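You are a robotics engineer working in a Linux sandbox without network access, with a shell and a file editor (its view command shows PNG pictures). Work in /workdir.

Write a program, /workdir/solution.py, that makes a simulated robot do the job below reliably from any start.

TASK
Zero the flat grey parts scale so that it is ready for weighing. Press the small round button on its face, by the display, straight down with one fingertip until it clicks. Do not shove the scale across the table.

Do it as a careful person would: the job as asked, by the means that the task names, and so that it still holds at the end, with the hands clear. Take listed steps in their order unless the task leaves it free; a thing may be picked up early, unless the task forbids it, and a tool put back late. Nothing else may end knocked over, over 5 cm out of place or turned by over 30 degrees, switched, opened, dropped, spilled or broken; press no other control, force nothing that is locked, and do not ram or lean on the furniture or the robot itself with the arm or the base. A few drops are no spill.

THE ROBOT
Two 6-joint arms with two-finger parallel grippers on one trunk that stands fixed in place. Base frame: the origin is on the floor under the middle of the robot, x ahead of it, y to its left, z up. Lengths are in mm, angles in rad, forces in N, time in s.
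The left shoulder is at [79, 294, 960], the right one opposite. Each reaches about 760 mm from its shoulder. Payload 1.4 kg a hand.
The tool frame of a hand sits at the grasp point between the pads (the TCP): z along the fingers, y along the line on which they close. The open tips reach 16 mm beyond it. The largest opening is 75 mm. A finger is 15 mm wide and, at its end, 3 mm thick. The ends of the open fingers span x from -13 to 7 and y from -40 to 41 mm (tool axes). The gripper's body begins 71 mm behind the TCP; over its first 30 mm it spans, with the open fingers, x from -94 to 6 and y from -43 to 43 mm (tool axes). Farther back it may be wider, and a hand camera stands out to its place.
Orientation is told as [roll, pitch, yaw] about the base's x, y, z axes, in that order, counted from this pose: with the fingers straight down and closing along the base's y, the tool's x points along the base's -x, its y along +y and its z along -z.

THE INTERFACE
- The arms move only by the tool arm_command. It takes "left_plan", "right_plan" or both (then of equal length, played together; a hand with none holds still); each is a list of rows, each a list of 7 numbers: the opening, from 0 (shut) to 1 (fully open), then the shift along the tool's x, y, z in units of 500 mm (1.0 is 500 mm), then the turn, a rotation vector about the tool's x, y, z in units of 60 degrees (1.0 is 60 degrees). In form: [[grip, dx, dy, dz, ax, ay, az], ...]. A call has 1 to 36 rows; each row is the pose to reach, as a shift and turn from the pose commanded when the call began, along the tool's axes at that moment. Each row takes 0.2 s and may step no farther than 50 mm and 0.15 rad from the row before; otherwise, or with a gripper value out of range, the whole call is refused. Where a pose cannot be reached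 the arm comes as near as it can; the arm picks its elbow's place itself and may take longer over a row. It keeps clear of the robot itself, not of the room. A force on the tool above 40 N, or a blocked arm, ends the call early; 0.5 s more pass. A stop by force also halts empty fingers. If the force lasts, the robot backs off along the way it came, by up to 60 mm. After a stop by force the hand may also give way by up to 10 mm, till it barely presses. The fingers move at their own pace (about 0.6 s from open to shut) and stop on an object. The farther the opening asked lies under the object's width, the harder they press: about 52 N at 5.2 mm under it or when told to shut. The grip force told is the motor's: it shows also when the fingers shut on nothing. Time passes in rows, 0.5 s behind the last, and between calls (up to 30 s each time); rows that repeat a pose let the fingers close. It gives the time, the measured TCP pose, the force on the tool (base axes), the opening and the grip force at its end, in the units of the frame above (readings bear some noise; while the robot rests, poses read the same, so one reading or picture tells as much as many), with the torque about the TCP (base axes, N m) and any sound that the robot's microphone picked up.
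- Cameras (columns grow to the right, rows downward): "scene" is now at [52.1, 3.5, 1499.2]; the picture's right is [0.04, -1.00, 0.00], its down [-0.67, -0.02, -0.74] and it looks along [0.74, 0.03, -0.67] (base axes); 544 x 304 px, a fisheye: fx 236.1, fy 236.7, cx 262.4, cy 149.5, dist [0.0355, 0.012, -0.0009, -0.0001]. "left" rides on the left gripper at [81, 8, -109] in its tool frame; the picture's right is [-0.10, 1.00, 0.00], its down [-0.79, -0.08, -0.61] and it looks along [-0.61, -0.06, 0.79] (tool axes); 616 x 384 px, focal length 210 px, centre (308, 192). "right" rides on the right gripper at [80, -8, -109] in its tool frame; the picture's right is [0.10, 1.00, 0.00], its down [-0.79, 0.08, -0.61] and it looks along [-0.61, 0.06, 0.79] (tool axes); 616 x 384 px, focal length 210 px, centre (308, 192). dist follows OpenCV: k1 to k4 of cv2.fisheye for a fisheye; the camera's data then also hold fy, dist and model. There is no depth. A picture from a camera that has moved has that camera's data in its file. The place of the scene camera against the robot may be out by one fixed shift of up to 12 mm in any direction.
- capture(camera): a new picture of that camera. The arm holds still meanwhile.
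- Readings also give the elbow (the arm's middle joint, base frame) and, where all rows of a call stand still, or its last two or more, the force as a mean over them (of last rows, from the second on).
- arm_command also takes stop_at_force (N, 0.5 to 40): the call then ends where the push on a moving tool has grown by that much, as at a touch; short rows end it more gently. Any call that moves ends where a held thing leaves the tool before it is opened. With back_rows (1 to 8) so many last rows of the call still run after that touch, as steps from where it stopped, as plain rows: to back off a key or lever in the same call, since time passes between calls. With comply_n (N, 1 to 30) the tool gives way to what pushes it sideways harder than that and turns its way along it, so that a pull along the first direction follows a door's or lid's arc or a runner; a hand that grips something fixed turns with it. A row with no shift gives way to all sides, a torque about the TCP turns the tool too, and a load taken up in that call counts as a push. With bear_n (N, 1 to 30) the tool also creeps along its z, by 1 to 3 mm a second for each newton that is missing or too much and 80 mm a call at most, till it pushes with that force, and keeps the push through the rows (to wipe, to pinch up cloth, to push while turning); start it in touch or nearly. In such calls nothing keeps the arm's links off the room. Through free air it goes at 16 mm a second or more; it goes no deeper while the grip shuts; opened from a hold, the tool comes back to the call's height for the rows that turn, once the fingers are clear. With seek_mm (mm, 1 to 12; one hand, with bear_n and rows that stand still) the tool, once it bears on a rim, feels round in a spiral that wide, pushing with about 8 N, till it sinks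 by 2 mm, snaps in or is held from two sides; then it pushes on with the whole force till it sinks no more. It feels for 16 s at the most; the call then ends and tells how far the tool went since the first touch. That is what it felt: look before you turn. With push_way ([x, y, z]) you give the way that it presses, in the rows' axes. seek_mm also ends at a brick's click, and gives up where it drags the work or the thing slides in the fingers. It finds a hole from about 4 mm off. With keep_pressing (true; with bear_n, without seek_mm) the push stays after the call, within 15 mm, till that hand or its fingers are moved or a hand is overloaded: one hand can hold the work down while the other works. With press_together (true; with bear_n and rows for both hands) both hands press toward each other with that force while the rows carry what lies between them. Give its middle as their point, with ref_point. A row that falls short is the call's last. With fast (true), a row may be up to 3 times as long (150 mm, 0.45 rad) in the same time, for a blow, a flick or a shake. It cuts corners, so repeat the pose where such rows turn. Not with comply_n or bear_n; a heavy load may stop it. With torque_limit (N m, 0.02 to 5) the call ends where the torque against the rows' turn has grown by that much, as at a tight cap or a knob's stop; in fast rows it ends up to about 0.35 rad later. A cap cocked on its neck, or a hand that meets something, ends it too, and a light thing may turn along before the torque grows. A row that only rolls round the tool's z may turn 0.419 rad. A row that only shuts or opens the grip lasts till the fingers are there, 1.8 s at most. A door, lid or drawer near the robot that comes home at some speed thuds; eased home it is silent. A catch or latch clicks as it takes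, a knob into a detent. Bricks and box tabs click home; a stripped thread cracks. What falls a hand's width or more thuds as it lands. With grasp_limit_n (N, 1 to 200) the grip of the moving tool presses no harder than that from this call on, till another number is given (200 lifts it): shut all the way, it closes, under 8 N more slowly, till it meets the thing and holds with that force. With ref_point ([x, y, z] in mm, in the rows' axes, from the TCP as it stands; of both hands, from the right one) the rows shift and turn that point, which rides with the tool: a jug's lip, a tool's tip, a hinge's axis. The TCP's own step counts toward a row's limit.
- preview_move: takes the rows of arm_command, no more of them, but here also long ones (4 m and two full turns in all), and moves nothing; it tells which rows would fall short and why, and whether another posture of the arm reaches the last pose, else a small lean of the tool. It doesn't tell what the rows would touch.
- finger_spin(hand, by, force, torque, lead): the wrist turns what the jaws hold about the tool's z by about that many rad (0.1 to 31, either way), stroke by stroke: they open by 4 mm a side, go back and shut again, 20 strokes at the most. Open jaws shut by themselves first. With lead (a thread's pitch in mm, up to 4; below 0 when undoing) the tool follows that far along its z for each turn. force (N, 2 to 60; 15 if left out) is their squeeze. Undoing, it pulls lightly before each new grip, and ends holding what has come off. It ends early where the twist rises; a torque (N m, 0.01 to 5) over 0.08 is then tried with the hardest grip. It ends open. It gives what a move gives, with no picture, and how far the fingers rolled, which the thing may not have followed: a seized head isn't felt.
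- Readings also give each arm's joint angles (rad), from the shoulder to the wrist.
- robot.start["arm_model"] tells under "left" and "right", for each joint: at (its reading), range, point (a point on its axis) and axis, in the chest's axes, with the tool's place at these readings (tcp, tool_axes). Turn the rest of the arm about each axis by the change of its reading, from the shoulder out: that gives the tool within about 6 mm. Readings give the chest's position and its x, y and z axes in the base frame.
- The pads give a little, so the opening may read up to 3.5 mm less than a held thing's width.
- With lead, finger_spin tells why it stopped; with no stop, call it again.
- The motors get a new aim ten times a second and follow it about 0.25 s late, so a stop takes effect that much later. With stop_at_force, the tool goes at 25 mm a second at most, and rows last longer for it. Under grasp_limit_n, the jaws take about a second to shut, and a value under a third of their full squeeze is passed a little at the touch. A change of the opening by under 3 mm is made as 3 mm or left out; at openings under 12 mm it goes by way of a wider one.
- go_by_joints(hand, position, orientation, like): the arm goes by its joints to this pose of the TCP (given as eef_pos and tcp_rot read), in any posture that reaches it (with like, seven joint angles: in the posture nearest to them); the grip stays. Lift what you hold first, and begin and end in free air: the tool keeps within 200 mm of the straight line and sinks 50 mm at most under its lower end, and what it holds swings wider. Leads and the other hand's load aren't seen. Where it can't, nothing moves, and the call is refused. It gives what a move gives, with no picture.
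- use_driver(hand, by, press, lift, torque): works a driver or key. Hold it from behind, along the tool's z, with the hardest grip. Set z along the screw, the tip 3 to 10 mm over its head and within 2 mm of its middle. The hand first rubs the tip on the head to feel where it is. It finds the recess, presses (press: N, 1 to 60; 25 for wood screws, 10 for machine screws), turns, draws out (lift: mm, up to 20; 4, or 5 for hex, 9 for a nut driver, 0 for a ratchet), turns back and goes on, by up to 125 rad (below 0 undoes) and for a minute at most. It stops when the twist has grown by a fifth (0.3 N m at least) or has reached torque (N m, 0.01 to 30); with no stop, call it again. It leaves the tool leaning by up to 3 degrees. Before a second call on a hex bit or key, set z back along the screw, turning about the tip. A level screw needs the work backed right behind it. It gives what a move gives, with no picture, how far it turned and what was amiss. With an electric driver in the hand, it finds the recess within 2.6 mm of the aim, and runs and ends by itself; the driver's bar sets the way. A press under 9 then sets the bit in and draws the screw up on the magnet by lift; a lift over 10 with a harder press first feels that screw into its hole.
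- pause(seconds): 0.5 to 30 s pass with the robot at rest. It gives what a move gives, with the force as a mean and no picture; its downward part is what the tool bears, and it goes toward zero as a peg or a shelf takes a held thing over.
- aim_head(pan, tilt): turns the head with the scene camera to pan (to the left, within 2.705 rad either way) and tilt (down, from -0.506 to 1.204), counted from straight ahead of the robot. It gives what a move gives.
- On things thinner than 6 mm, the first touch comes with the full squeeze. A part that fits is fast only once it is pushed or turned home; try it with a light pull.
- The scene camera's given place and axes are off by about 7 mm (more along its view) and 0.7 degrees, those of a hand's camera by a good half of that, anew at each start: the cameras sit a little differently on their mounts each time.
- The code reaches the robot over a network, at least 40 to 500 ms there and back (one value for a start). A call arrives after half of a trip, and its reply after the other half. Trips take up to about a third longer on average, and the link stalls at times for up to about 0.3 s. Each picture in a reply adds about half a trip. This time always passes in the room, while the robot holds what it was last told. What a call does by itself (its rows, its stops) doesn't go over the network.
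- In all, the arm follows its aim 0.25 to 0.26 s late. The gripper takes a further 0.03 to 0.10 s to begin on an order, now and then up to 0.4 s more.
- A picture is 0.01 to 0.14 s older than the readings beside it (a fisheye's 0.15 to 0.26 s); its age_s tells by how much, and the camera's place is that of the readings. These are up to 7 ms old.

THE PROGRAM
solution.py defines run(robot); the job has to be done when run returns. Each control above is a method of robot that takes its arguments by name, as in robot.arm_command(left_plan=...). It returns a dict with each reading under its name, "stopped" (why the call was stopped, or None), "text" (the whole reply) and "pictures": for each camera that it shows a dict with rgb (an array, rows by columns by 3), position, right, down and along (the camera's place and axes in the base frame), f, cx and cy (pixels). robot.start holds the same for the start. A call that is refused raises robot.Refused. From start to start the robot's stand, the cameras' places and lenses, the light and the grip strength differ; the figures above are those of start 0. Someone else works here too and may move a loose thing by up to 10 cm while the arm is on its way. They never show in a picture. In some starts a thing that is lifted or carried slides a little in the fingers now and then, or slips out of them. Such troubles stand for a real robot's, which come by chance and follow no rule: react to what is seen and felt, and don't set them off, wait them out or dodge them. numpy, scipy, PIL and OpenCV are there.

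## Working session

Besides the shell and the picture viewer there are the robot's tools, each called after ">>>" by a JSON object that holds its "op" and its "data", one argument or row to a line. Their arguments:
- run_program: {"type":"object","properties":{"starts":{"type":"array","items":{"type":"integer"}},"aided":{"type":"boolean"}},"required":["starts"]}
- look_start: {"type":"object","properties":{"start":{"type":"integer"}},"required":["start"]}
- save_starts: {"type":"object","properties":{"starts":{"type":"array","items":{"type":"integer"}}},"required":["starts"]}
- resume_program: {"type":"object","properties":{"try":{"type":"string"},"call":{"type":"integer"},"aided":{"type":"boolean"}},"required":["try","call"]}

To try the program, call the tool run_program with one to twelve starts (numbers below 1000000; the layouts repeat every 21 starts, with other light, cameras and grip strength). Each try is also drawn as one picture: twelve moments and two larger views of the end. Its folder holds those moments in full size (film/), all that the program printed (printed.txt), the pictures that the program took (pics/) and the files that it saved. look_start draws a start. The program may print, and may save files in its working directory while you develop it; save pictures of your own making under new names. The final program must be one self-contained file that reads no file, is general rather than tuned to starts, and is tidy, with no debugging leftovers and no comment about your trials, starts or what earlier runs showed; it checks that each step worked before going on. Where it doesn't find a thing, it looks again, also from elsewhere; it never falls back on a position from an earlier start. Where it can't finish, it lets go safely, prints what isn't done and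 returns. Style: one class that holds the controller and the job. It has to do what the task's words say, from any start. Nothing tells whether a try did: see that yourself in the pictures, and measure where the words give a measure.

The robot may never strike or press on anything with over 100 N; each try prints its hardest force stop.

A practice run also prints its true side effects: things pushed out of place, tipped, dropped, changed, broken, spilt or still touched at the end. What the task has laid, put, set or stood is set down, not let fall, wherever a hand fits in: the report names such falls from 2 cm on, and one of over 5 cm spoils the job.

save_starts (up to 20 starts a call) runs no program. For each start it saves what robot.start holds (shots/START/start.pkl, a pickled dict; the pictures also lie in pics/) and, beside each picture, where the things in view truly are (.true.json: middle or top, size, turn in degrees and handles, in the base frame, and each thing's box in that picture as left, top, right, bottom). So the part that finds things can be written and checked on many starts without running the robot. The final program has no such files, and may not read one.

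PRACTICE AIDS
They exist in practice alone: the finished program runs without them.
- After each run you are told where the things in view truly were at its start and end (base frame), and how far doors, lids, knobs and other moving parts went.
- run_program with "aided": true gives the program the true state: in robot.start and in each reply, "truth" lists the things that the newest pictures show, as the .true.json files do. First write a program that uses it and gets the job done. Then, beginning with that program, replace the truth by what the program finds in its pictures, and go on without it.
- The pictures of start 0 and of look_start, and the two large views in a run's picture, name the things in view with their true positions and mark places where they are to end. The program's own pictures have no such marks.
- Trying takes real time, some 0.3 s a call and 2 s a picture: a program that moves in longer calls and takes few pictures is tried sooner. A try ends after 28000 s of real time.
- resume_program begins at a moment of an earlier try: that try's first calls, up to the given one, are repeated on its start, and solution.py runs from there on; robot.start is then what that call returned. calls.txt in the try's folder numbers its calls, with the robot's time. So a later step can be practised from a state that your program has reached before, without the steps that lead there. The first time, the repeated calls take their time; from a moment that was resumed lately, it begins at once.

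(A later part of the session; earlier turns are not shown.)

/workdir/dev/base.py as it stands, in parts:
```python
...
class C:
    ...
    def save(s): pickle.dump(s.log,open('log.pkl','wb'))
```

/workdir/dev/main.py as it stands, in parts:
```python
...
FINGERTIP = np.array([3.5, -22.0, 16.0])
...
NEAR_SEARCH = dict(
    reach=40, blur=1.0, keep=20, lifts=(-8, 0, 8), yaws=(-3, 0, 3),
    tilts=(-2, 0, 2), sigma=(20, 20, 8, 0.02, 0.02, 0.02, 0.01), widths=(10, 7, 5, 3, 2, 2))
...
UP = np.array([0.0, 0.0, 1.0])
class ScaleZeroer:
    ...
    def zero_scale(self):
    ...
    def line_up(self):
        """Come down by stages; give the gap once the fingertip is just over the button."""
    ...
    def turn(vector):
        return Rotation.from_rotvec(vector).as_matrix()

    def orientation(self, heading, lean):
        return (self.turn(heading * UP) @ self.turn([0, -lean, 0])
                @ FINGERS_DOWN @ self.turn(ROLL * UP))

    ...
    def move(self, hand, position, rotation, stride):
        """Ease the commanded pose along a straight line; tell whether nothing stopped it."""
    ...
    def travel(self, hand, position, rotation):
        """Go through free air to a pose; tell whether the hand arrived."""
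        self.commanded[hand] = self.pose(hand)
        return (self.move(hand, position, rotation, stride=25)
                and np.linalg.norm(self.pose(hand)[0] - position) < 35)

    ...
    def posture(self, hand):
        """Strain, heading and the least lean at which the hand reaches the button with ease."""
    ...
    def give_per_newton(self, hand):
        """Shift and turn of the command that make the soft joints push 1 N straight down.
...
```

View /workdir/runs/009_start3/film.png

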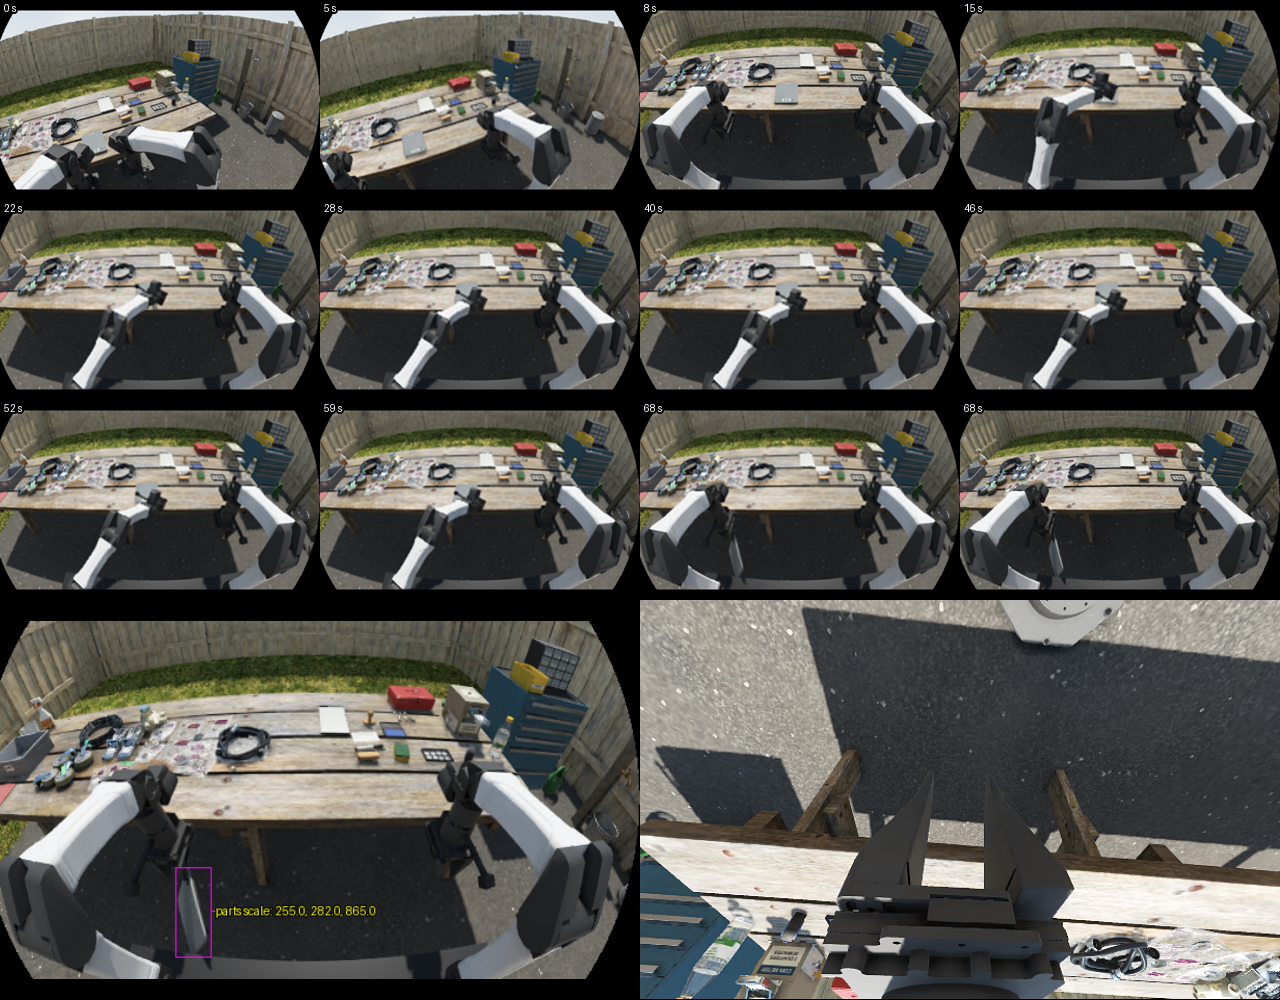

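```bash
cd /workdir && cat runs/009_start3/printed.txt; cat runs/009_start3/calls.txt | cut -c1-200; sed -n 325,362p dev/main.py; diff dev/main.py runs/009_start3/solution.py
```

```text
F0.0 fz2.8 click [-0.0] r0.9 z1.2 | F0.5 fz2.2  [0.1] r1.2 z1.2 | F1.0 fz0.9 click [0.6] r2.5 z0.5 | F1.5 fz1.1  [1.3] r3.1 z-0.5 | F2.0 fz-0.2  [1.3] r3.2 z-0.6 | F2.5 fz0.9  [0.9] r2.7 z-0.2 | F3.0 fz1.8  [1.2] r2.1 z-0.5 | F3.5 fz1.1  [1.4] r2.1 z-0.7 | F4.0 fz2.0  [1.5] r2.1 z-0.7 | F4.5 fz1.2  [1.5] r1.8 z-0.7 | F5.0 fz2.4  [1.5] r1.7 z-0.7 | F5.5 fz3.7  [1.5] r1.6 z-0.7 | F6.0 fz3.9  [1.6] r1.2 z-0.6 | F6.5 fz4.4  [1.6] r0.2 z0.3 | F7.0 fz6.0  | F7.5 fz-4.8 
Done: the scale's button was pressed and clicked.
1 2.5 s arm_command
2 5.3 s arm_command
3 6.7 s aim_head
4 7.7 s pause
5 7.8 s capture
6 15.5 s arm_command
7 15.5 s capture
8 18.7 s arm_command
9 18.8 s capture
10 22.3 s arm_command
11 22.4 s capture
12 24.5 s arm_command
13 24.5 s capture
14 26.4 s arm_command
15 26.5 s capture
16 28.4 s arm_command
17 28.4 s capture
18 30.4 s arm_command
19 30.4 s capture
20 32.3 s arm_command
21 32.4 s capture
22 34.3 s arm_command
23 34.4 s capture
24 36.3 s arm_command
25 36.3 s capture
26 38.2 s arm_command
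27 38.3 s capture
28 40.2 s arm_command
29 40.2 s capture
30 42.2 s arm_command
31 42.2 s capture
32 44.2 s arm_command
33 44.2 s capture
34 46.1 s arm_command
35 46.2 s capture
36 48.1 s arm_command
37 48.1 s capture
38 50.1 s arm_command
39 50.1 s capture
40 52.0 s arm_command
41 52.1 s capture
42 54.0 s arm_command
43 54.0 s capture
44 56.0 s arm_command
45 59.1 s arm_command
46 62.0 s arm_command
47 68.0 s arm_command
    # ---- cameras ----

    def camera_mount(self, hand):
        """The hand camera's place and axes in the tool frame."""
        picture = self.robot.start["pictures"].get(hand)
        picture = picture or self.robot.capture(camera=hand)["pictures"][hand]
        position, rotation = self.pose(hand)
        axes = np.array([picture["right"], picture["down"], picture["along"]])
        return rotation.T @ (picture["position"] - position), axes @ rotation

    def capture(self, camera):
        """A new picture as a pinhole view, in log lightness and two colour contrasts."""
        picture = self.listen(self.robot.capture(camera=camera))["pictures"][camera]
        rgb, f = picture["rgb"], picture["f"]
        lens = np.array([[f, 0, picture["cx"]], [0, picture.get("fy", f), picture["cy"]], [0, 0, 1]])
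        if picture.get("model") == "fisheye":
            flat = np.array([[1.25 * f, 0, 400], [0, 1.25 * f, 220], [0, 0, 1]])
            maps = cv2.fisheye.initUndistortRectifyMap(
                lens, np.array(picture["dist"], float), np.eye(3), flat, (800, 440), cv2.CV_32FC1)
            rgb, lens = cv2.remap(rgb, *maps, cv2.INTER_CUBIC, borderMode=cv2.BORDER_REPLICATE), flat
        rgb = rgb.astype(np.float32)
        r, g, b = cv2.split(np.log(cv2.GaussianBlur(rgb, (0, 0), 0.6) + 20))
        return dict(tone=cv2.merge([(r + g + b) / 3, 1.5 * (r - b), 1.5 * (2 * g - r - b)]),
                    grey=rgb.mean(axis=2), lens=lens, position=np.array(picture["position"], float),
                    axes=np.array([picture["right"], picture["down"], picture["along"]], float))

    def look(self, search):
        """The gap from the button's top to the fingertip (base axes); None if not seen."""
        view = self.capture(self.hand)
        self.find_fingertip(view)
        fit, match = self.locate(view, self.fit, search)
        if match["outline"] < 0.3 or match["button"] < 0.2 or match["all"] < 0.38:
            return None
        self.fit = fit
        return view["position"] + self.turn(fit[4:]) @ view["axes"].T @ self.fingertip - fit[:3]

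    def find_fingertip(self, view):
        """Place the fingertip in the camera's frame, from both finger ends and their spacing.
561a562,578
> 
> FORCE_STEP=0.5;FOLLOW_THROUGH=7.
> class Dbg(ScaleZeroer):
>     inpress=False
>     def press(s,g):
>         s.inpress=True;s.out=[];r=super().press(g);s.inpress=False;print(' | '.join(s.out));return r
>     def listen(s,r):
>         if s.inpress:
>             t=[x['now'] for x in r['truth'] if 'now' in x]
>             if 'clock' in r:s.out.append(f"F{len(s.out)*.5} fz{r[s.hand+'_wrist_force'][2]} {r.get('heard','')}")
>             else:s.out[-1]+=f"{r.get('heard','')} {t}"
>         return super().listen(r)
>     def look(s,x):
>         g=super().look(x)
>         if s.inpress and g is not None:s.out[-1]+=f' r{np.hypot(*g[:2]):.1f} z{g[2]:.1f}'
>         return g
> def run(robot):Dbg(robot).zero_scale()
```

```bash
cd /workdir && python3 -c "
from PIL import Image
import glob
fs=sorted(glob.glob('runs/009_start3/pics/0*_left.png'))
fs=[fs[5],fs[-4],fs[-2],fs[-1]]
im=Image.new('RGB',(1232,768+600))
for i,f in enumerate(fs): im.paste(Image.open(f),((i%2)*616,(i//2)*384))
a=Image.open('runs/009_start3/film/09_59s.png');print(a.size)
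b=Image.open('runs/009_start3/film/08_52s.png')
W,H=a.size
for i,x in enumerate((b,a)): im.paste(x.crop((int(W*.33),int(H*.33),int(W*.6),int(H*.7))).resize((616,600),Image.BICUBIC),(i*616,768))
im.save('dev/v.png');print(fs)"
```

```text
(640, 400)
['runs/009_start3/pics/018_left.png', 'runs/009_start3/pics/044_left.png', 'runs/009_start3/pics/049_left.png', 'runs/009_start3/pics/051_left.png']
```

View /workdir/dev/v.png

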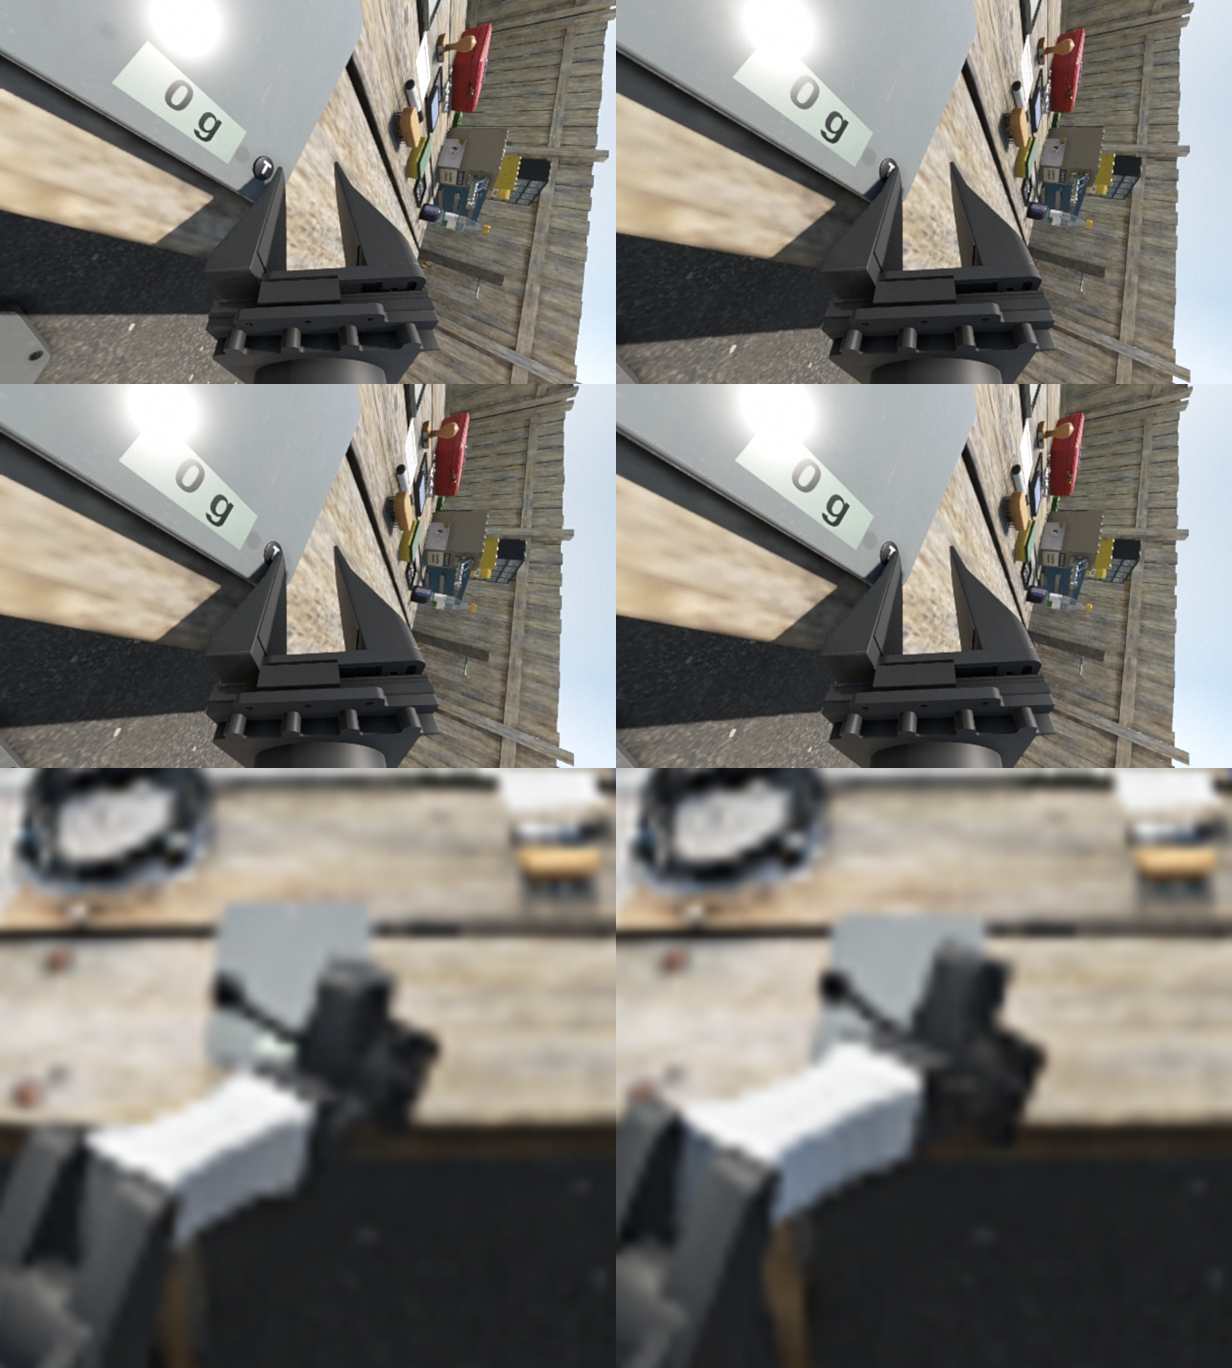

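```bash
cd /workdir && python3 -c "
from PIL import Image
import glob
fs=sorted(glob.glob('runs/009_start3/pics/0*_left.png'))
fs=[fs[i] for i in (5,6,8,9,12,15,-3,-2,-1)]
im=Image.new('RGB',(1260,1260))
for i,f in enumerate(fs): im.paste(Image.open(f).crop((240,140,310,210)).resize((420,420),Image.BICUBIC),((i%3)*420,(i//3)*420))
im.save('dev/v.png');print(fs)
a=Image.open('runs/009_start3/film/11_68s.png').crop((100,170,280,380)).resize((900,1050),Image.BICUBIC);a.save('dev/v2.png')"
```

```text
['runs/009_start3/pics/018_left.png', 'runs/009_start3/pics/021_left.png', 'runs/009_start3/pics/025_left.png', 'runs/009_start3/pics/028_left.png', 'runs/009_start3/pics/035_left.png', 'runs/009_start3/pics/042_left.png', 'runs/009_start3/pics/046_left.png', 'runs/009_start3/pics/049_left.png', 'runs/009_start3/pics/051_left.png']
```

View /workdir/dev/v.png

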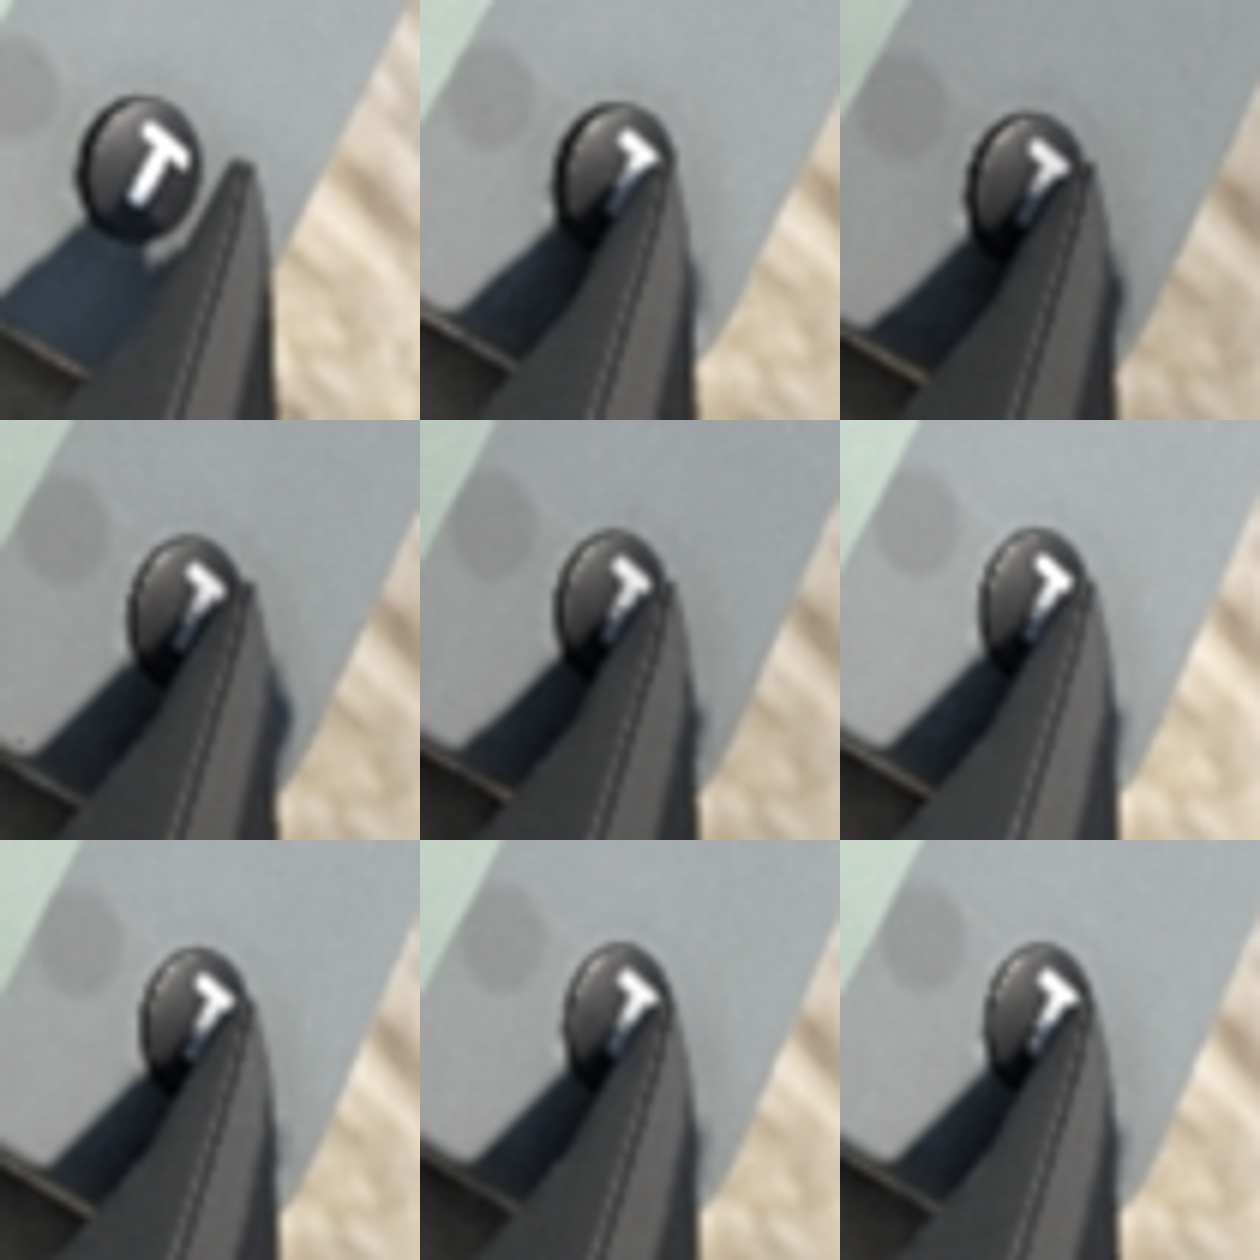

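View /workdir/dev/v2.png

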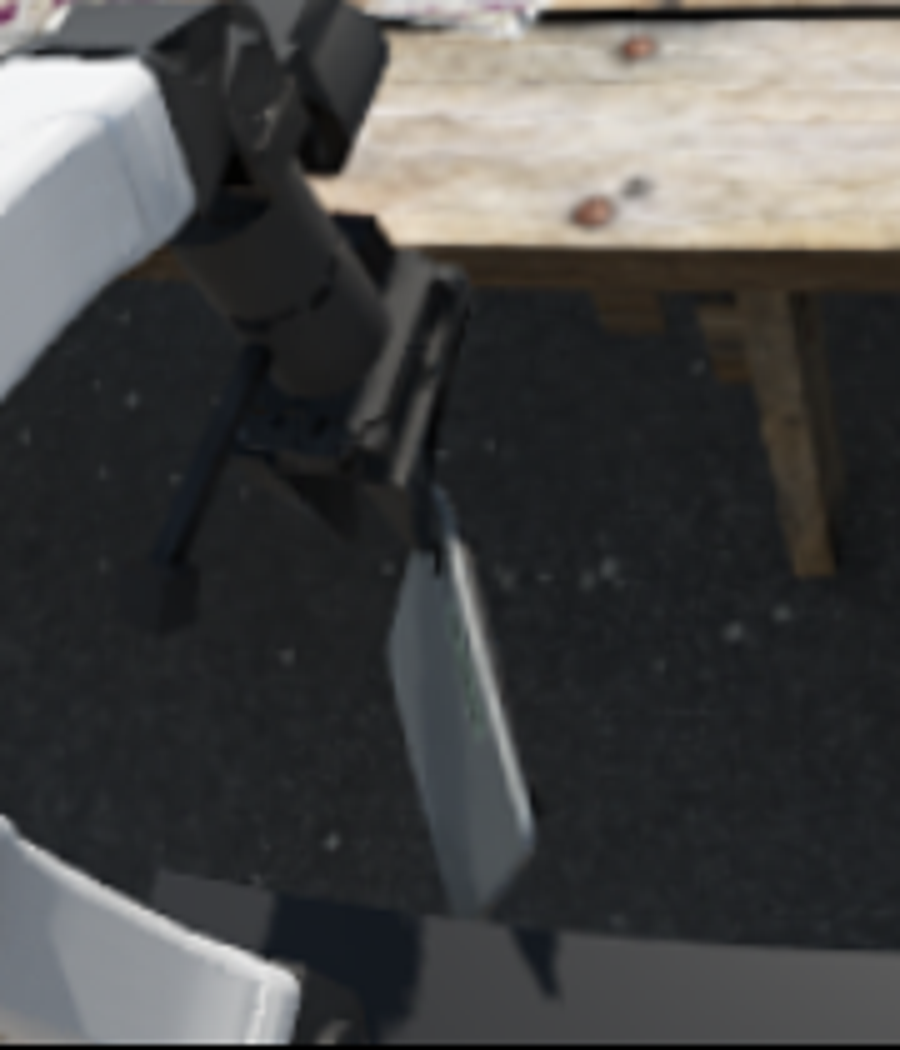

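```bash
cd /workdir && for f in runs/008_*/printed.txt runs/007_*/printed.txt; do echo $f $(tail -1 $f); done; cat runs/008_start3/dbg.txt
cat > dev/map.py <<'EOF'


class Dbg(ScaleZeroer):
    off=np.zeros(3);now=None
    def listen(s,r):
        t=[x['now'] for x in r.get('truth',[]) if 'now' in x]
        if 'clock' not in r: s.now=t
        return super().listen(r)
    def look(s,x):
        g=super().look(x);s.raw=g
        return None if g is None else g-s.off
    def work_button(s):
        strain, heading, lean = s.posture(s.hand)
        rotation = s.orientation(heading, lean);H=s.turn(heading*UP)
        tip = s.fit[:3] + H @ [-20, 0, 80]
        s.travel(s.hand, tip - rotation @ FINGERTIP, rotation)
        print(s.hand,np.degrees([heading,lean]).round())
        for a,b in OFFS:
            s.off=H@[a,b,0]
            gap=s.line_up()
            if gap is None: continue
            g0=H.T@s.raw
            position, rot = s.commanded[s.hand]
            position = position - gap * [0.5, 0.5, 1.0]
            shift, twist = s.give_per_newton(s.hand)
            s.sounds=''
            s.move(s.hand, position + F * shift, s.turn(F * twist) @ rot, stride=4)
            s.look(NEAR_SEARCH);g1=None if s.raw is None else (H.T@s.raw).round(1);n=s.now;snd=s.sounds;s.sounds=''
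            s.move(s.hand, position + 40 * UP, rot, stride=12)
            s.look(NEAR_SEARCH)
            print((a,b),'hover',g0.round(1),'pressed',g1,n,snd,'lift',None if s.raw is None else (H.T@s.raw).round(1),s.sounds)
            if s.raw is None or s.raw[2]<5: break
        s.clicked=True
F=3.0
OFFS=[(-12,0),(-9,0),(-6,0),(-4,0),(-2,0),(0,0),(2,0),(4,0),(7,0)]
def run(robot):Dbg(robot).zero_scale()
EOF
cat dev/main.py dev/map.py > solution.py
```

```text
runs/008_start1/printed.txt right lean 38 looks 10 minq 0.51 [0.5, 1.2, -0.2] | click | [-0.2, 1.6, -1.0] | [-0.1, 1.6, -1.9] | [0.8, 1.9, -2.0]
runs/008_start10/printed.txt left lean 58 looks 25 minq 0.41 [-1.7, 0.6, 0.6] | click | [0.9, -0.5, -0.6] | [1.9, -1.1, -2.1] | [2.2, -1.2, -2.1]
runs/008_start11/printed.txt right lean 40 looks 13 minq 0.51 [-1.5, -0.8, 0.1] | [-1.8, -0.2, 0.3] | click | [-1.4, -0.1, -0.8] | [-1.8, 0.2, -1.7] | [-1.1, 0.5, -1.7]
runs/008_start12/printed.txt left lean 50 looks 11 minq 0.53 [0.4, -1.6, 0.2] | [1.7, -1.6, -0.3] | click | [1.9, -0.8, -0.1] | [1.9, -0.8, -1.1] | [2.8, -1.2, -1.3]
runs/008_start13/printed.txt left lean 44 looks 9 minq 0.52 click | [-0.4, -1.3, 1.0] | click | [0.9, -2.0, -0.2] | [2.2, -2.9, -0.8]
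runs/008_start2/printed.txt right lean 50 looks 10 minq 0.5 [0.1, -0.6, 0.0] | click | [1.2, 0.4, -0.9] | [1.7, 0.6, -1.6] | [1.7, 0.5, -2.1]
runs/008_start3/printed.txt left lean 56 looks 11 minq 0.55 [1.6, -1.3, 3.6] | click | [2.1, -1.2, 0.6] | [3.0, -1.7, -0.1] | [3.5, -2.0, -0.4]
runs/008_start5/printed.txt left lean 50 looks 11 minq 0.55 [0.5, -0.7, 0.7] | [0.6, -0.9, -0.5] | click | [0.6, -0.7, -1.6] | [3.5, -2.0, -1.8] | [4.4, -2.4, -1.9]
runs/008_start6/printed.txt right lean 42 looks 10 minq 0.5 [2.0, 0.1, 1.2] | click | [3.0, 0.5, -0.2] | [3.2, 0.6, -1.1] | [3.2, 0.7, -1.4]
runs/008_start7/printed.txt right lean 36 looks 10 minq 0.45 [1.2, -0.4, 0.7] | click | [1.2, -0.4, -1.2] | [1.1, -0.3, -2.0] | [1.3, -0.4, -2.1]
runs/007_start0/printed.txt left lean 52 looks 9 minq 0.48 step2 click over 15 gap [ 1.7 -0.3 2.9] | step3 over 27 gap [ 2.4 -0.6 1.4]
runs/007_start17/printed.txt left lean 36 looks 9 minq 0.46 step2 click over 15 gap [ 1. -1.6 0.8] | step3 over 26 gap [ 0.8 -1.5 0.9]
runs/007_start3/printed.txt left lean 56 looks 10 minq 0.56 step3 click over 28 gap [ 3. -1.3 2.6] | step4 over 41 gap [ 3.1 -1.3 2.1]
runs/007_start4/printed.txt right lean 40 looks 8 minq 0.56 step1 click over 12 gap [ 2.1 -1.1 0.7] | step2 click over 22 gap [ 2.1 -0.6 -0.6]
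runs/007_start8/printed.txt right lean 36 looks 10 minq 0.48 step2 click over 11 gap [ 1. -1.1 1. ] | step3 over 21 gap [ 1.8 -0.8 0.4]
runs/007_start9/printed.txt left lean 48 looks 12 minq 0.4 step3 click over 20 gap [ 2. -0.8 0.9] | step4 over 30 gap [ 3.1 -1.3 -0.5]
right 2.5 err [ 2.5 -0.2 -2.2] F [2.1, 0.5, -0.5] elbow 1.775 35.1   
left 5.3 err [-1.2 -0.4  2.8] F [0.4, -1.5, 2.1] elbow 1.778 35.1   
head [714.1   4.4 796.8] [-89.6] [59. 33.  8. 40.]
posture right [721.5] [25. 58.]
posture left [717.9] [-24.3  58. ]
left 15.7 err [-2.1 -0.6  1.1] F [-3.9, 1.0, 0.9] elbow 1.232 35.1   
    gap [-30.9  58.9 125. ] b [709.4   7.3 794.6] w [-88.5   4.    1.1  -1.2] q [60. 60. 73. 63.] tip [ 0. -0.  0.]
posture left [712.3] [-24.3  56. ]
left 19.0 err [3.9 1.3 3.8] F [-6.0, 4.3, 0.1] elbow 1.007 35.1   
    gap [-16.9  21.6  80.4] b [707.5   3.6 792.4] w [-88.6   4.3   1.1  -1. ] q [69. 68. 72. 69.] tip [ 1.6  1.4 -2.5]
left 22.6 err [3.8 1.9 2. ] F [-9.6, 6.2, 0.5] elbow 0.738 35.1   
    gap [-0.2  1.4 48.3] b [707.5   3.4 791.7] w [-88.6   4.7   1.2  -1. ] q [67. 68. 77. 70.] tip [ 1.6  1.4 -2.5]
left 24.8 err [3.9 2.4 4.2] F [-4.6, 2.1, 1.5] elbow 0.738 35.1   
    gap [-0.3  0.8 24.4] b [707.6   3.5 791. ] w [-88.5   4.8   1.3  -1.1] q [56. 67. 80. 65.] tip [ 1.5  1.3 -2.4]
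left 26.8 err [ 2.   3.9 -2.3] F [-6.9, 4.9, 1.9] elbow 0.74 35.1   
    gap [-2.6  1.9  2.6] b [707.7   3.3 791.6] w [-88.4   4.8   1.3  -1.1] q [58. 62. 63. 61.] tip [ 1.5  1.3 -2.9]
left 28.8 err [5.2 2.8 1.7] F [-8.3, 4.0, 1.5] elbow 0.668 35.1   
    gap [ 2.  -1.3 11.6] b [708.9   3.6 792.5] w [-88.4   4.9   1.4  -1.1] q [55. 66. 67. 61.] tip [ 1.5  1.3 -2.9]
PRESS
left 30.7 err [5.  2.  4.9] F [-0.3, 1.1, 1.7] elbow 0.686 35.1   
    gap [ 1.6 -1.3  3.6] b [708.4   3.2 792.2] w [-88.4   4.8   1.3  -1.1] q [57. 63. 55. 58.] tip [ 1.3  1.2 -2.5]
left 32.9 err [ 9.7 -0.4 15.2] F [4.7, -2.8, 0.8] elbow 0.712 34.8  click 
    gap [ 2.1 -1.2  0.6] b [708.    3.  790.8] w [-88.5   4.8   1.2  -1.1] q [55. 63. 59. 58.] tip [ 1.9  1.4 -3.5]
left 35.3 err [15.2 -2.7 28.4] F [-1.1, 1.3, 2.6] elbow 0.724 34.8   
    gap [ 3.  -1.7 -0.1] b [707.8   2.7 789.9] w [-88.5   4.8   1.1  -1.1] q [54. 61. 52. 55.] tip [ 1.9  1.4 -3.5]
left 37.5 err [20.9 -5.6 42.5] F [3.0, -2.2, 3.2] elbow 0.731 34.8   
    gap [ 3.5 -2.  -0.4] b [707.8   2.6 789.4] w [-88.6   4.8   0.9  -1. ] q [54. 60. 50. 55.] tip [ 1.9  1.4 -3.5]
left 40.5 err [ -0.9   3.7 -21.1] F [-2.1, 1.4, -2.0] elbow 0.773 35.1   
left 43.5 err [  5.3   1.4 -15.4] F [6.5, -3.5, -0.6] elbow 0.925 35.1   
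left 49.4 err [-1.  -0.9  6. ] F [2.3, -1.0, 1.5] elbow 1.763 35.1   
```

>>> {"op": "run_program", "data": {
  "starts": [3,4,5],
  "aided": true
}}

```text
start 3: the program ran to its end; ended at 158 s after 111 calls; force stops 0; side effects: none; picture: runs/010_start3/film.png
truly, at the start (base frame, mm): parts scale middle [800.0, 55.0, 776.0], turned -90.0 degrees
truly, at the end (base frame, mm): parts scale tare button middle [715.0, -1.0, 786.0], slid to -0.0 (shut 0.0, open 2.0); parts scale middle [800.0, 55.0, 776.0], turned -90.0 degrees
truly, parts that move: parts scale tare button slides from 0 (shut) to 2 (open) mm: -0 at the start, -0 to 1.4 on the way, -0 at the end
left [-24.  56.]
(-12, 0) hover [-11.6  -0.7   7.9] pressed [-12.4  -0.2  -0.6] [-0.0]  lift [-19.6  -0.2   9.8] 
(-9, 0) hover [-8.7 -1.   9.8] pressed [-10.8  -0.6  -0.4] [1.0] click lift [-15.9  -1.2  11.6] 
(-6, 0) hover [-6.2 -0.2  8.8] pressed [-2.3 -1.   0.3] [1.1] click lift [-12.    0.1  10.9] 
(-4, 0) hover [-3.   0.5  9.9] pressed [-1.1  0.4  0.4] [1.2] click lift [-10.4   1.5   8.3] 
(-2, 0) hover [-2.1  1.   6.6] pressed [-0.2  1.2  0.9] [0.9] click lift [-6.7  1.  16.9] 
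(0, 0) hover [ 1.8  0.3 12.7] pressed [ 4.5  0.5 -0.4] [1.4] click lift [-4.  -0.1 11.7] 
(2, 0) hover [ 3.5 -1.2  7.4] pressed [ 4.  -0.9  0.1] [0.7] click lift [-3.  -1.1 13.8] 
(4, 0) hover [ 4.4 -0.6  0.5] pressed [ 5.7 -0.2 -0.4] [0.8]  lift [-1.3  1.2 16.4] 
(7, 0) hover [5.7 0.8 4.1] pressed [ 9.4  0.5 -0.7] [-0.0]  lift [ 0.6  0.9 13.8] 
Done: the scale's button was pressed and clicked.

start 4: the program ran to its end; ended at 158 s after 109 calls; force stops 0; side effects: none; picture: runs/010_start4/film.png
truly, at the start (base frame, mm): parts scale middle [741.0, -1.0, 776.0], turned -90.0 degrees
truly, at the end (base frame, mm): parts scale middle [741.0, -1.0, 776.0], turned -90.0 degrees
truly, parts that move: parts scale tare button slides from 0 (shut) to 2 (open) mm: -0 at the start, -0 to 2 on the way, -0 at the end
right [22. 40.]
(-12, 0) hover [-12.   -0.9   7.2] pressed [-13.7   0.3  -1.9] [-0.0]  lift [-17.7   0.1  14.9] 
(-9, 0) hover [-8.3 -1.  11.6] pressed [-12.3  -0.2  -2.2] [1.8] click lift [-15.4   0.9  14.1] 
(-6, 0) hover [-4.1 -0.1  8.9] pressed [-6.9  0.4 -2.1] [2.0] click lift [-12.9   0.8  17.5] 
(-4, 0) hover [-3.2 -0.1  9.6] pressed [-5.1  0.6 -2.1] [2.0] click lift [-10.9   0.7  14.1] 
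(-2, 0) hover [-0.2 -0.2 12.3] pressed [-2.4  0.8 -2. ] [2.0] click lift [-8.8  1.2 14.2] 
(0, 0) hover [-1.1  0.6  6.5] pressed [-2.2  1.2 -1.6] [2.0] click lift [-7.   1.2 15.4] 
(2, 0) hover [1.9 0.5 9.4] pressed [ 2.1  1.  -1.6] [2.0] click lift [-5.1  1.2 11.9] 
(4, 0) hover [4.7 0.3 9.4] pressed [ 2.9  0.9 -1.6] [2.0] click lift [-1.4  0.9 15.5] 
(7, 0) hover [6.3 0.2 1.9] pressed [ 7.2  0.4 -1.5] [0.7] click lift [ 0.6  0.5 16.3] 
Done: the scale's button was pressed and clicked.

start 5: the program ran to its end; ended at 164 s after 109 calls; force stops 0; side effects: none; picture: runs/010_start5/film.png
truly, at the start (base frame, mm): parts scale middle [769.0, 88.0, 760.0], turned -88.0 degrees
truly, at the end (base frame, mm): parts scale tare button middle [686.0, 30.0, 770.0], slid to -0.0 (shut 0.0, open 2.0); parts scale middle [770.0, 89.0, 760.0], turned -87.0 degrees
truly, parts that move: parts scale tare button slides from 0 (shut) to 2 (open) mm: -0 at the start, -0 to 2 on the way, -0 at the end
left [-23.  50.]
(-12, 0) hover [-11.   -0.2   9.8] pressed [-12.4  -0.5  -1.9] [0.0]  lift [-19.1   0.3  15.2] 
(-9, 0) hover [-8.  -0.8  9.6] pressed [-11.   -0.4  -2.3] [1.0] click lift [-16.    0.7  16.7] 
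(-6, 0) hover [-5.2  0.6  8.8] pressed [-4.1  0.2 -1. ] [1.4] click, click lift [-13.2   1.   13.6] 
(-4, 0) hover [-3.1  0.1 15.2] pressed [-1.9  0.1 -1.4] [2.0] click lift [-10.6   0.8  12. ] 
(-2, 0) hover [-2.7  0.5  7.7] pressed [-1.9  0.7 -1.3] [2.0] click lift [-9.   1.2 15.8] 
(0, 0) hover [-1.   0.3 10.4] pressed [ 1.5  0.7 -1.6] [2.0] click lift [-6.6  1.1 14.2] 
(2, 0) hover [0.2 0.4 7.7] pressed [ 2.2  0.8 -1.6] [2.0] click lift [-4.4  1.1 16.6] 
(4, 0) hover [2.8 0.2 7.6] pressed [ 4.1  0.4 -2.3] [2.0] click lift [-4.   1.4 13.5] 
(7, 0) hover [5.1 0.4 7. ] pressed [ 7.5  0.6 -1.7] [1.2] click lift [ 0.6  0.5 15.2] 
Done: the scale's button was pressed and clicked.
```

```bash
cd /workdir && sed -i 's/^OFFS=.*/OFFS=[(-2,b) for b in (-15,-12,-9,-6,-3,0,3,6,9,12,15)]/' dev/map.py && cat dev/main.py dev/map.py > solution.py
```

```text
(no output)
```

>>> {"op": "run_program", "data": {
  "starts": [3,4,13],
  "aided": true
}}

```text
start 3: the program ran to its end; ended at 190 s after 133 calls; force stops 0; side effects: none; picture: runs/011_start3/film.png
truly, at the start (base frame, mm): parts scale middle [800.0, 55.0, 776.0], turned -90.0 degrees
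truly, at the end (base frame, mm): parts scale tare button middle [715.0, -1.0, 786.0], slid to -0.0 (shut 0.0, open 2.0); parts scale middle [800.0, 55.0, 776.0], turned -90.0 degrees
truly, parts that move: parts scale tare button slides from 0 (shut) to 2 (open) mm: -0 at the start, -0 to 1.6 on the way, -0 at the end
left [-24.  56.]
(-2, -15) hover [ -1.2 -14.6  10.7] pressed [ -0.9 -14.5  -0. ] [-0.0]  lift [ -8.9 -14.7  11.1] 
(-2, -12) hover [ -1.2 -12.2   7.4] pressed [ -1.4 -11.8  -0.4] [-0.0]  lift [ -8.9 -10.1  11.2] 
(-2, -9) hover [-0.1 -8.8 10.9] pressed [ 2.1 -8.4 -0.5] [0.5] click lift [-6.2 -7.8 12.5] 
(-2, -6) hover [-2. -4.  5.] pressed [-1.3 -4.  -0.1] [0.9] click, click lift [-7.1 -3.9 13.9] 
(-2, -3) hover [-0.5 -3.  10.5] pressed [ 0.4 -3.  -0.5] [1.3] click lift [-9.3 -1.8  6.9] 
(-2, 0) hover [-1.5  1.9  8.1] pressed [1.8 1.7 0.7] [0.8] click lift [-7.2  1.9 12.4] 
(-2, 3) hover [-0.9  4.1  6.9] pressed [-0.6  4.7  0.4] [1.3] click lift [-6.8  4.4 13.8] 
(-2, 6) hover [-0.5  7.1 12.2] pressed [1.  7.5 0.3] [1.4] click lift [-7.   7.5 10.6] 
(-2, 9) hover [-1.6 11.  10.2] pressed None [1.4] click lift [-8.  12.1 11.5] 
(-2, 12) hover [-0.6 11.7 10.3] pressed None [1.4] click lift [-6.4 12.1 13.4] 
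(-2, 15) hover [-0.6 16.1  9.7] pressed None [1.6] click lift [-8.5 16.8  5.8] 
Done: the scale's button was pressed and clicked.

start 4: the program ran to its end; ended at 193 s after 133 calls; force stops 0; side effects: none; picture: runs/011_start4/film.png
truly, at the start (base frame, mm): parts scale middle [741.0, -1.0, 776.0], turned -90.0 degrees
truly, at the end (base frame, mm): parts scale middle [741.0, -1.0, 776.0], turned -90.0 degrees
truly, parts that move: parts scale tare button slides from 0 (shut) to 2 (open) mm: -0 at the start, -0 to 2 on the way, -0 at the end
right [22. 40.]
(-2, -15) hover [ -1.4 -16.1   8.6] pressed [ -4.1 -16.5  -2.6] [-0.0]  lift [ -9.3 -16.1  11.6] 
(-2, -12) hover [ -1.  -11.3  14.4] pressed [ -2.6 -11.3  -2.2] [2.0] click lift [ -9.3 -10.9  11.5] 
(-2, -9) hover [-2.2 -7.8  6.5] pressed [-2.4 -8.1 -2.3] [2.0] click lift [-9.1 -7.7 15.4] 
(-2, -6) hover [-1.2 -5.7  8.9] pressed [-2.4 -5.3 -2.3] [2.0] click lift [-8.5 -5.  14.8] 
(-2, -3) hover [-0.3 -2.1 13.8] pressed [-1.2 -1.5 -2.4] [2.0] click lift [-7.8 -1.4 15.2] 
(-2, 0) hover [-3.1  1.6  7.7] pressed [-4.   1.9 -1.9] [2.0] click lift [-7.8  1.4 15.6] 
(-2, 3) hover [-0.7  4.3 11.4] pressed [-2.4  4.4 -1.8] [2.0] click lift [-6.7  5.3 17.2] 
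(-2, 6) hover [-1.3  6.2 12.4] pressed [-2.4  6.6 -1.6] [2.0] click lift [-8.1  6.5 12.1] 
(-2, 9) hover [-0.9  9.9 11.4] pressed None [2.0] click lift [-10.4  10.1  12.3] 
(-2, 12) hover [-1.4 11.7  7.9] pressed None [2.0] click lift [-7.7 13.4 14.3] 
(-2, 15) hover [-0.9 15.6  8.9] pressed None [2.0] click lift [-9.  16.2 16.4] 
Done: the scale's button was pressed and clicked.

start 13: the program ran to its end; ended at 255 s after 131 calls; force stops 0; side effects: none; picture: runs/011_start13/film.png
truly, at the start (base frame, mm): parts scale tare button middle [664.0, 2.0, 770.0], slid to -0.0 (shut 0.0, open 2.0); parts scale middle [751.0, 55.0, 760.0], turned -91.0 degrees
truly, at the end (base frame, mm): parts scale tare button middle [664.0, 2.0, 770.0], slid to -0.0 (shut 0.0, open 2.0); parts scale middle [751.0, 55.0, 760.0], turned -91.0 degrees
truly, parts that move: parts scale tare button slides from 0 (shut) to 2 (open) mm: -0 at the start, -0 to 2 on the way, -0 at the end
left [-26.  44.]
(-2, -15) hover [ -2.5 -15.7   8.9] pressed [ -0.1 -16.4  -0.8] [-0.0]  lift [ -8.9 -15.1  14.5] 
(-2, -12) hover [ -2.4 -11.5   7.7] pressed [  1.3 -11.9  -0.8] [-0.0] click lift [ -5.3 -11.3  19.4] 
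(-2, -9) hover [-0.6 -8.4  9.6] pressed [ 2.3 -8.9 -0.8] [1.0] click lift [-9.3 -7.5  9.8] 
(-2, -6) hover [-1.1 -4.9 15. ] pressed [ 1.4 -5.  -0.7] [1.4] click lift [-7.3 -3.2 15.1] 
(-2, -3) hover [-0.7 -3.7 13.5] pressed [ 2.7 -3.8 -0.7] [1.4] click lift [-7.6 -2.1 12.7] 
(-2, 0) hover [-0.5  0.4 11.1] pressed [ 2.2 -0.1 -0.8] [1.8] click lift [-9.4  1.3 11.8] 
(-2, 3) hover [-2.4  4.3  8.8] pressed [ 2.1  4.3 -0.5] [2.0] click lift [-7.3  5.1 15. ] 
(-2, 6) hover [-2.2  5.8  7.6] pressed [ 1.   5.9 -0.7] [2.0] click lift [-9.9  6.9 12.1] 
(-2, 9) hover [-1.   9.5 11.5] pressed None [1.8] click lift [-8.8 10.4 12.4] 
(-2, 12) hover [-1.3 12.4 12.4] pressed None [1.9] click lift [-6.4 13.2 16.5] 
(-2, 15) hover [-1.6 16.2 10.2] pressed None [2.0] click lift [-9.2 16.7 10.9] 
Done: the scale's button was pressed and clicked.
```

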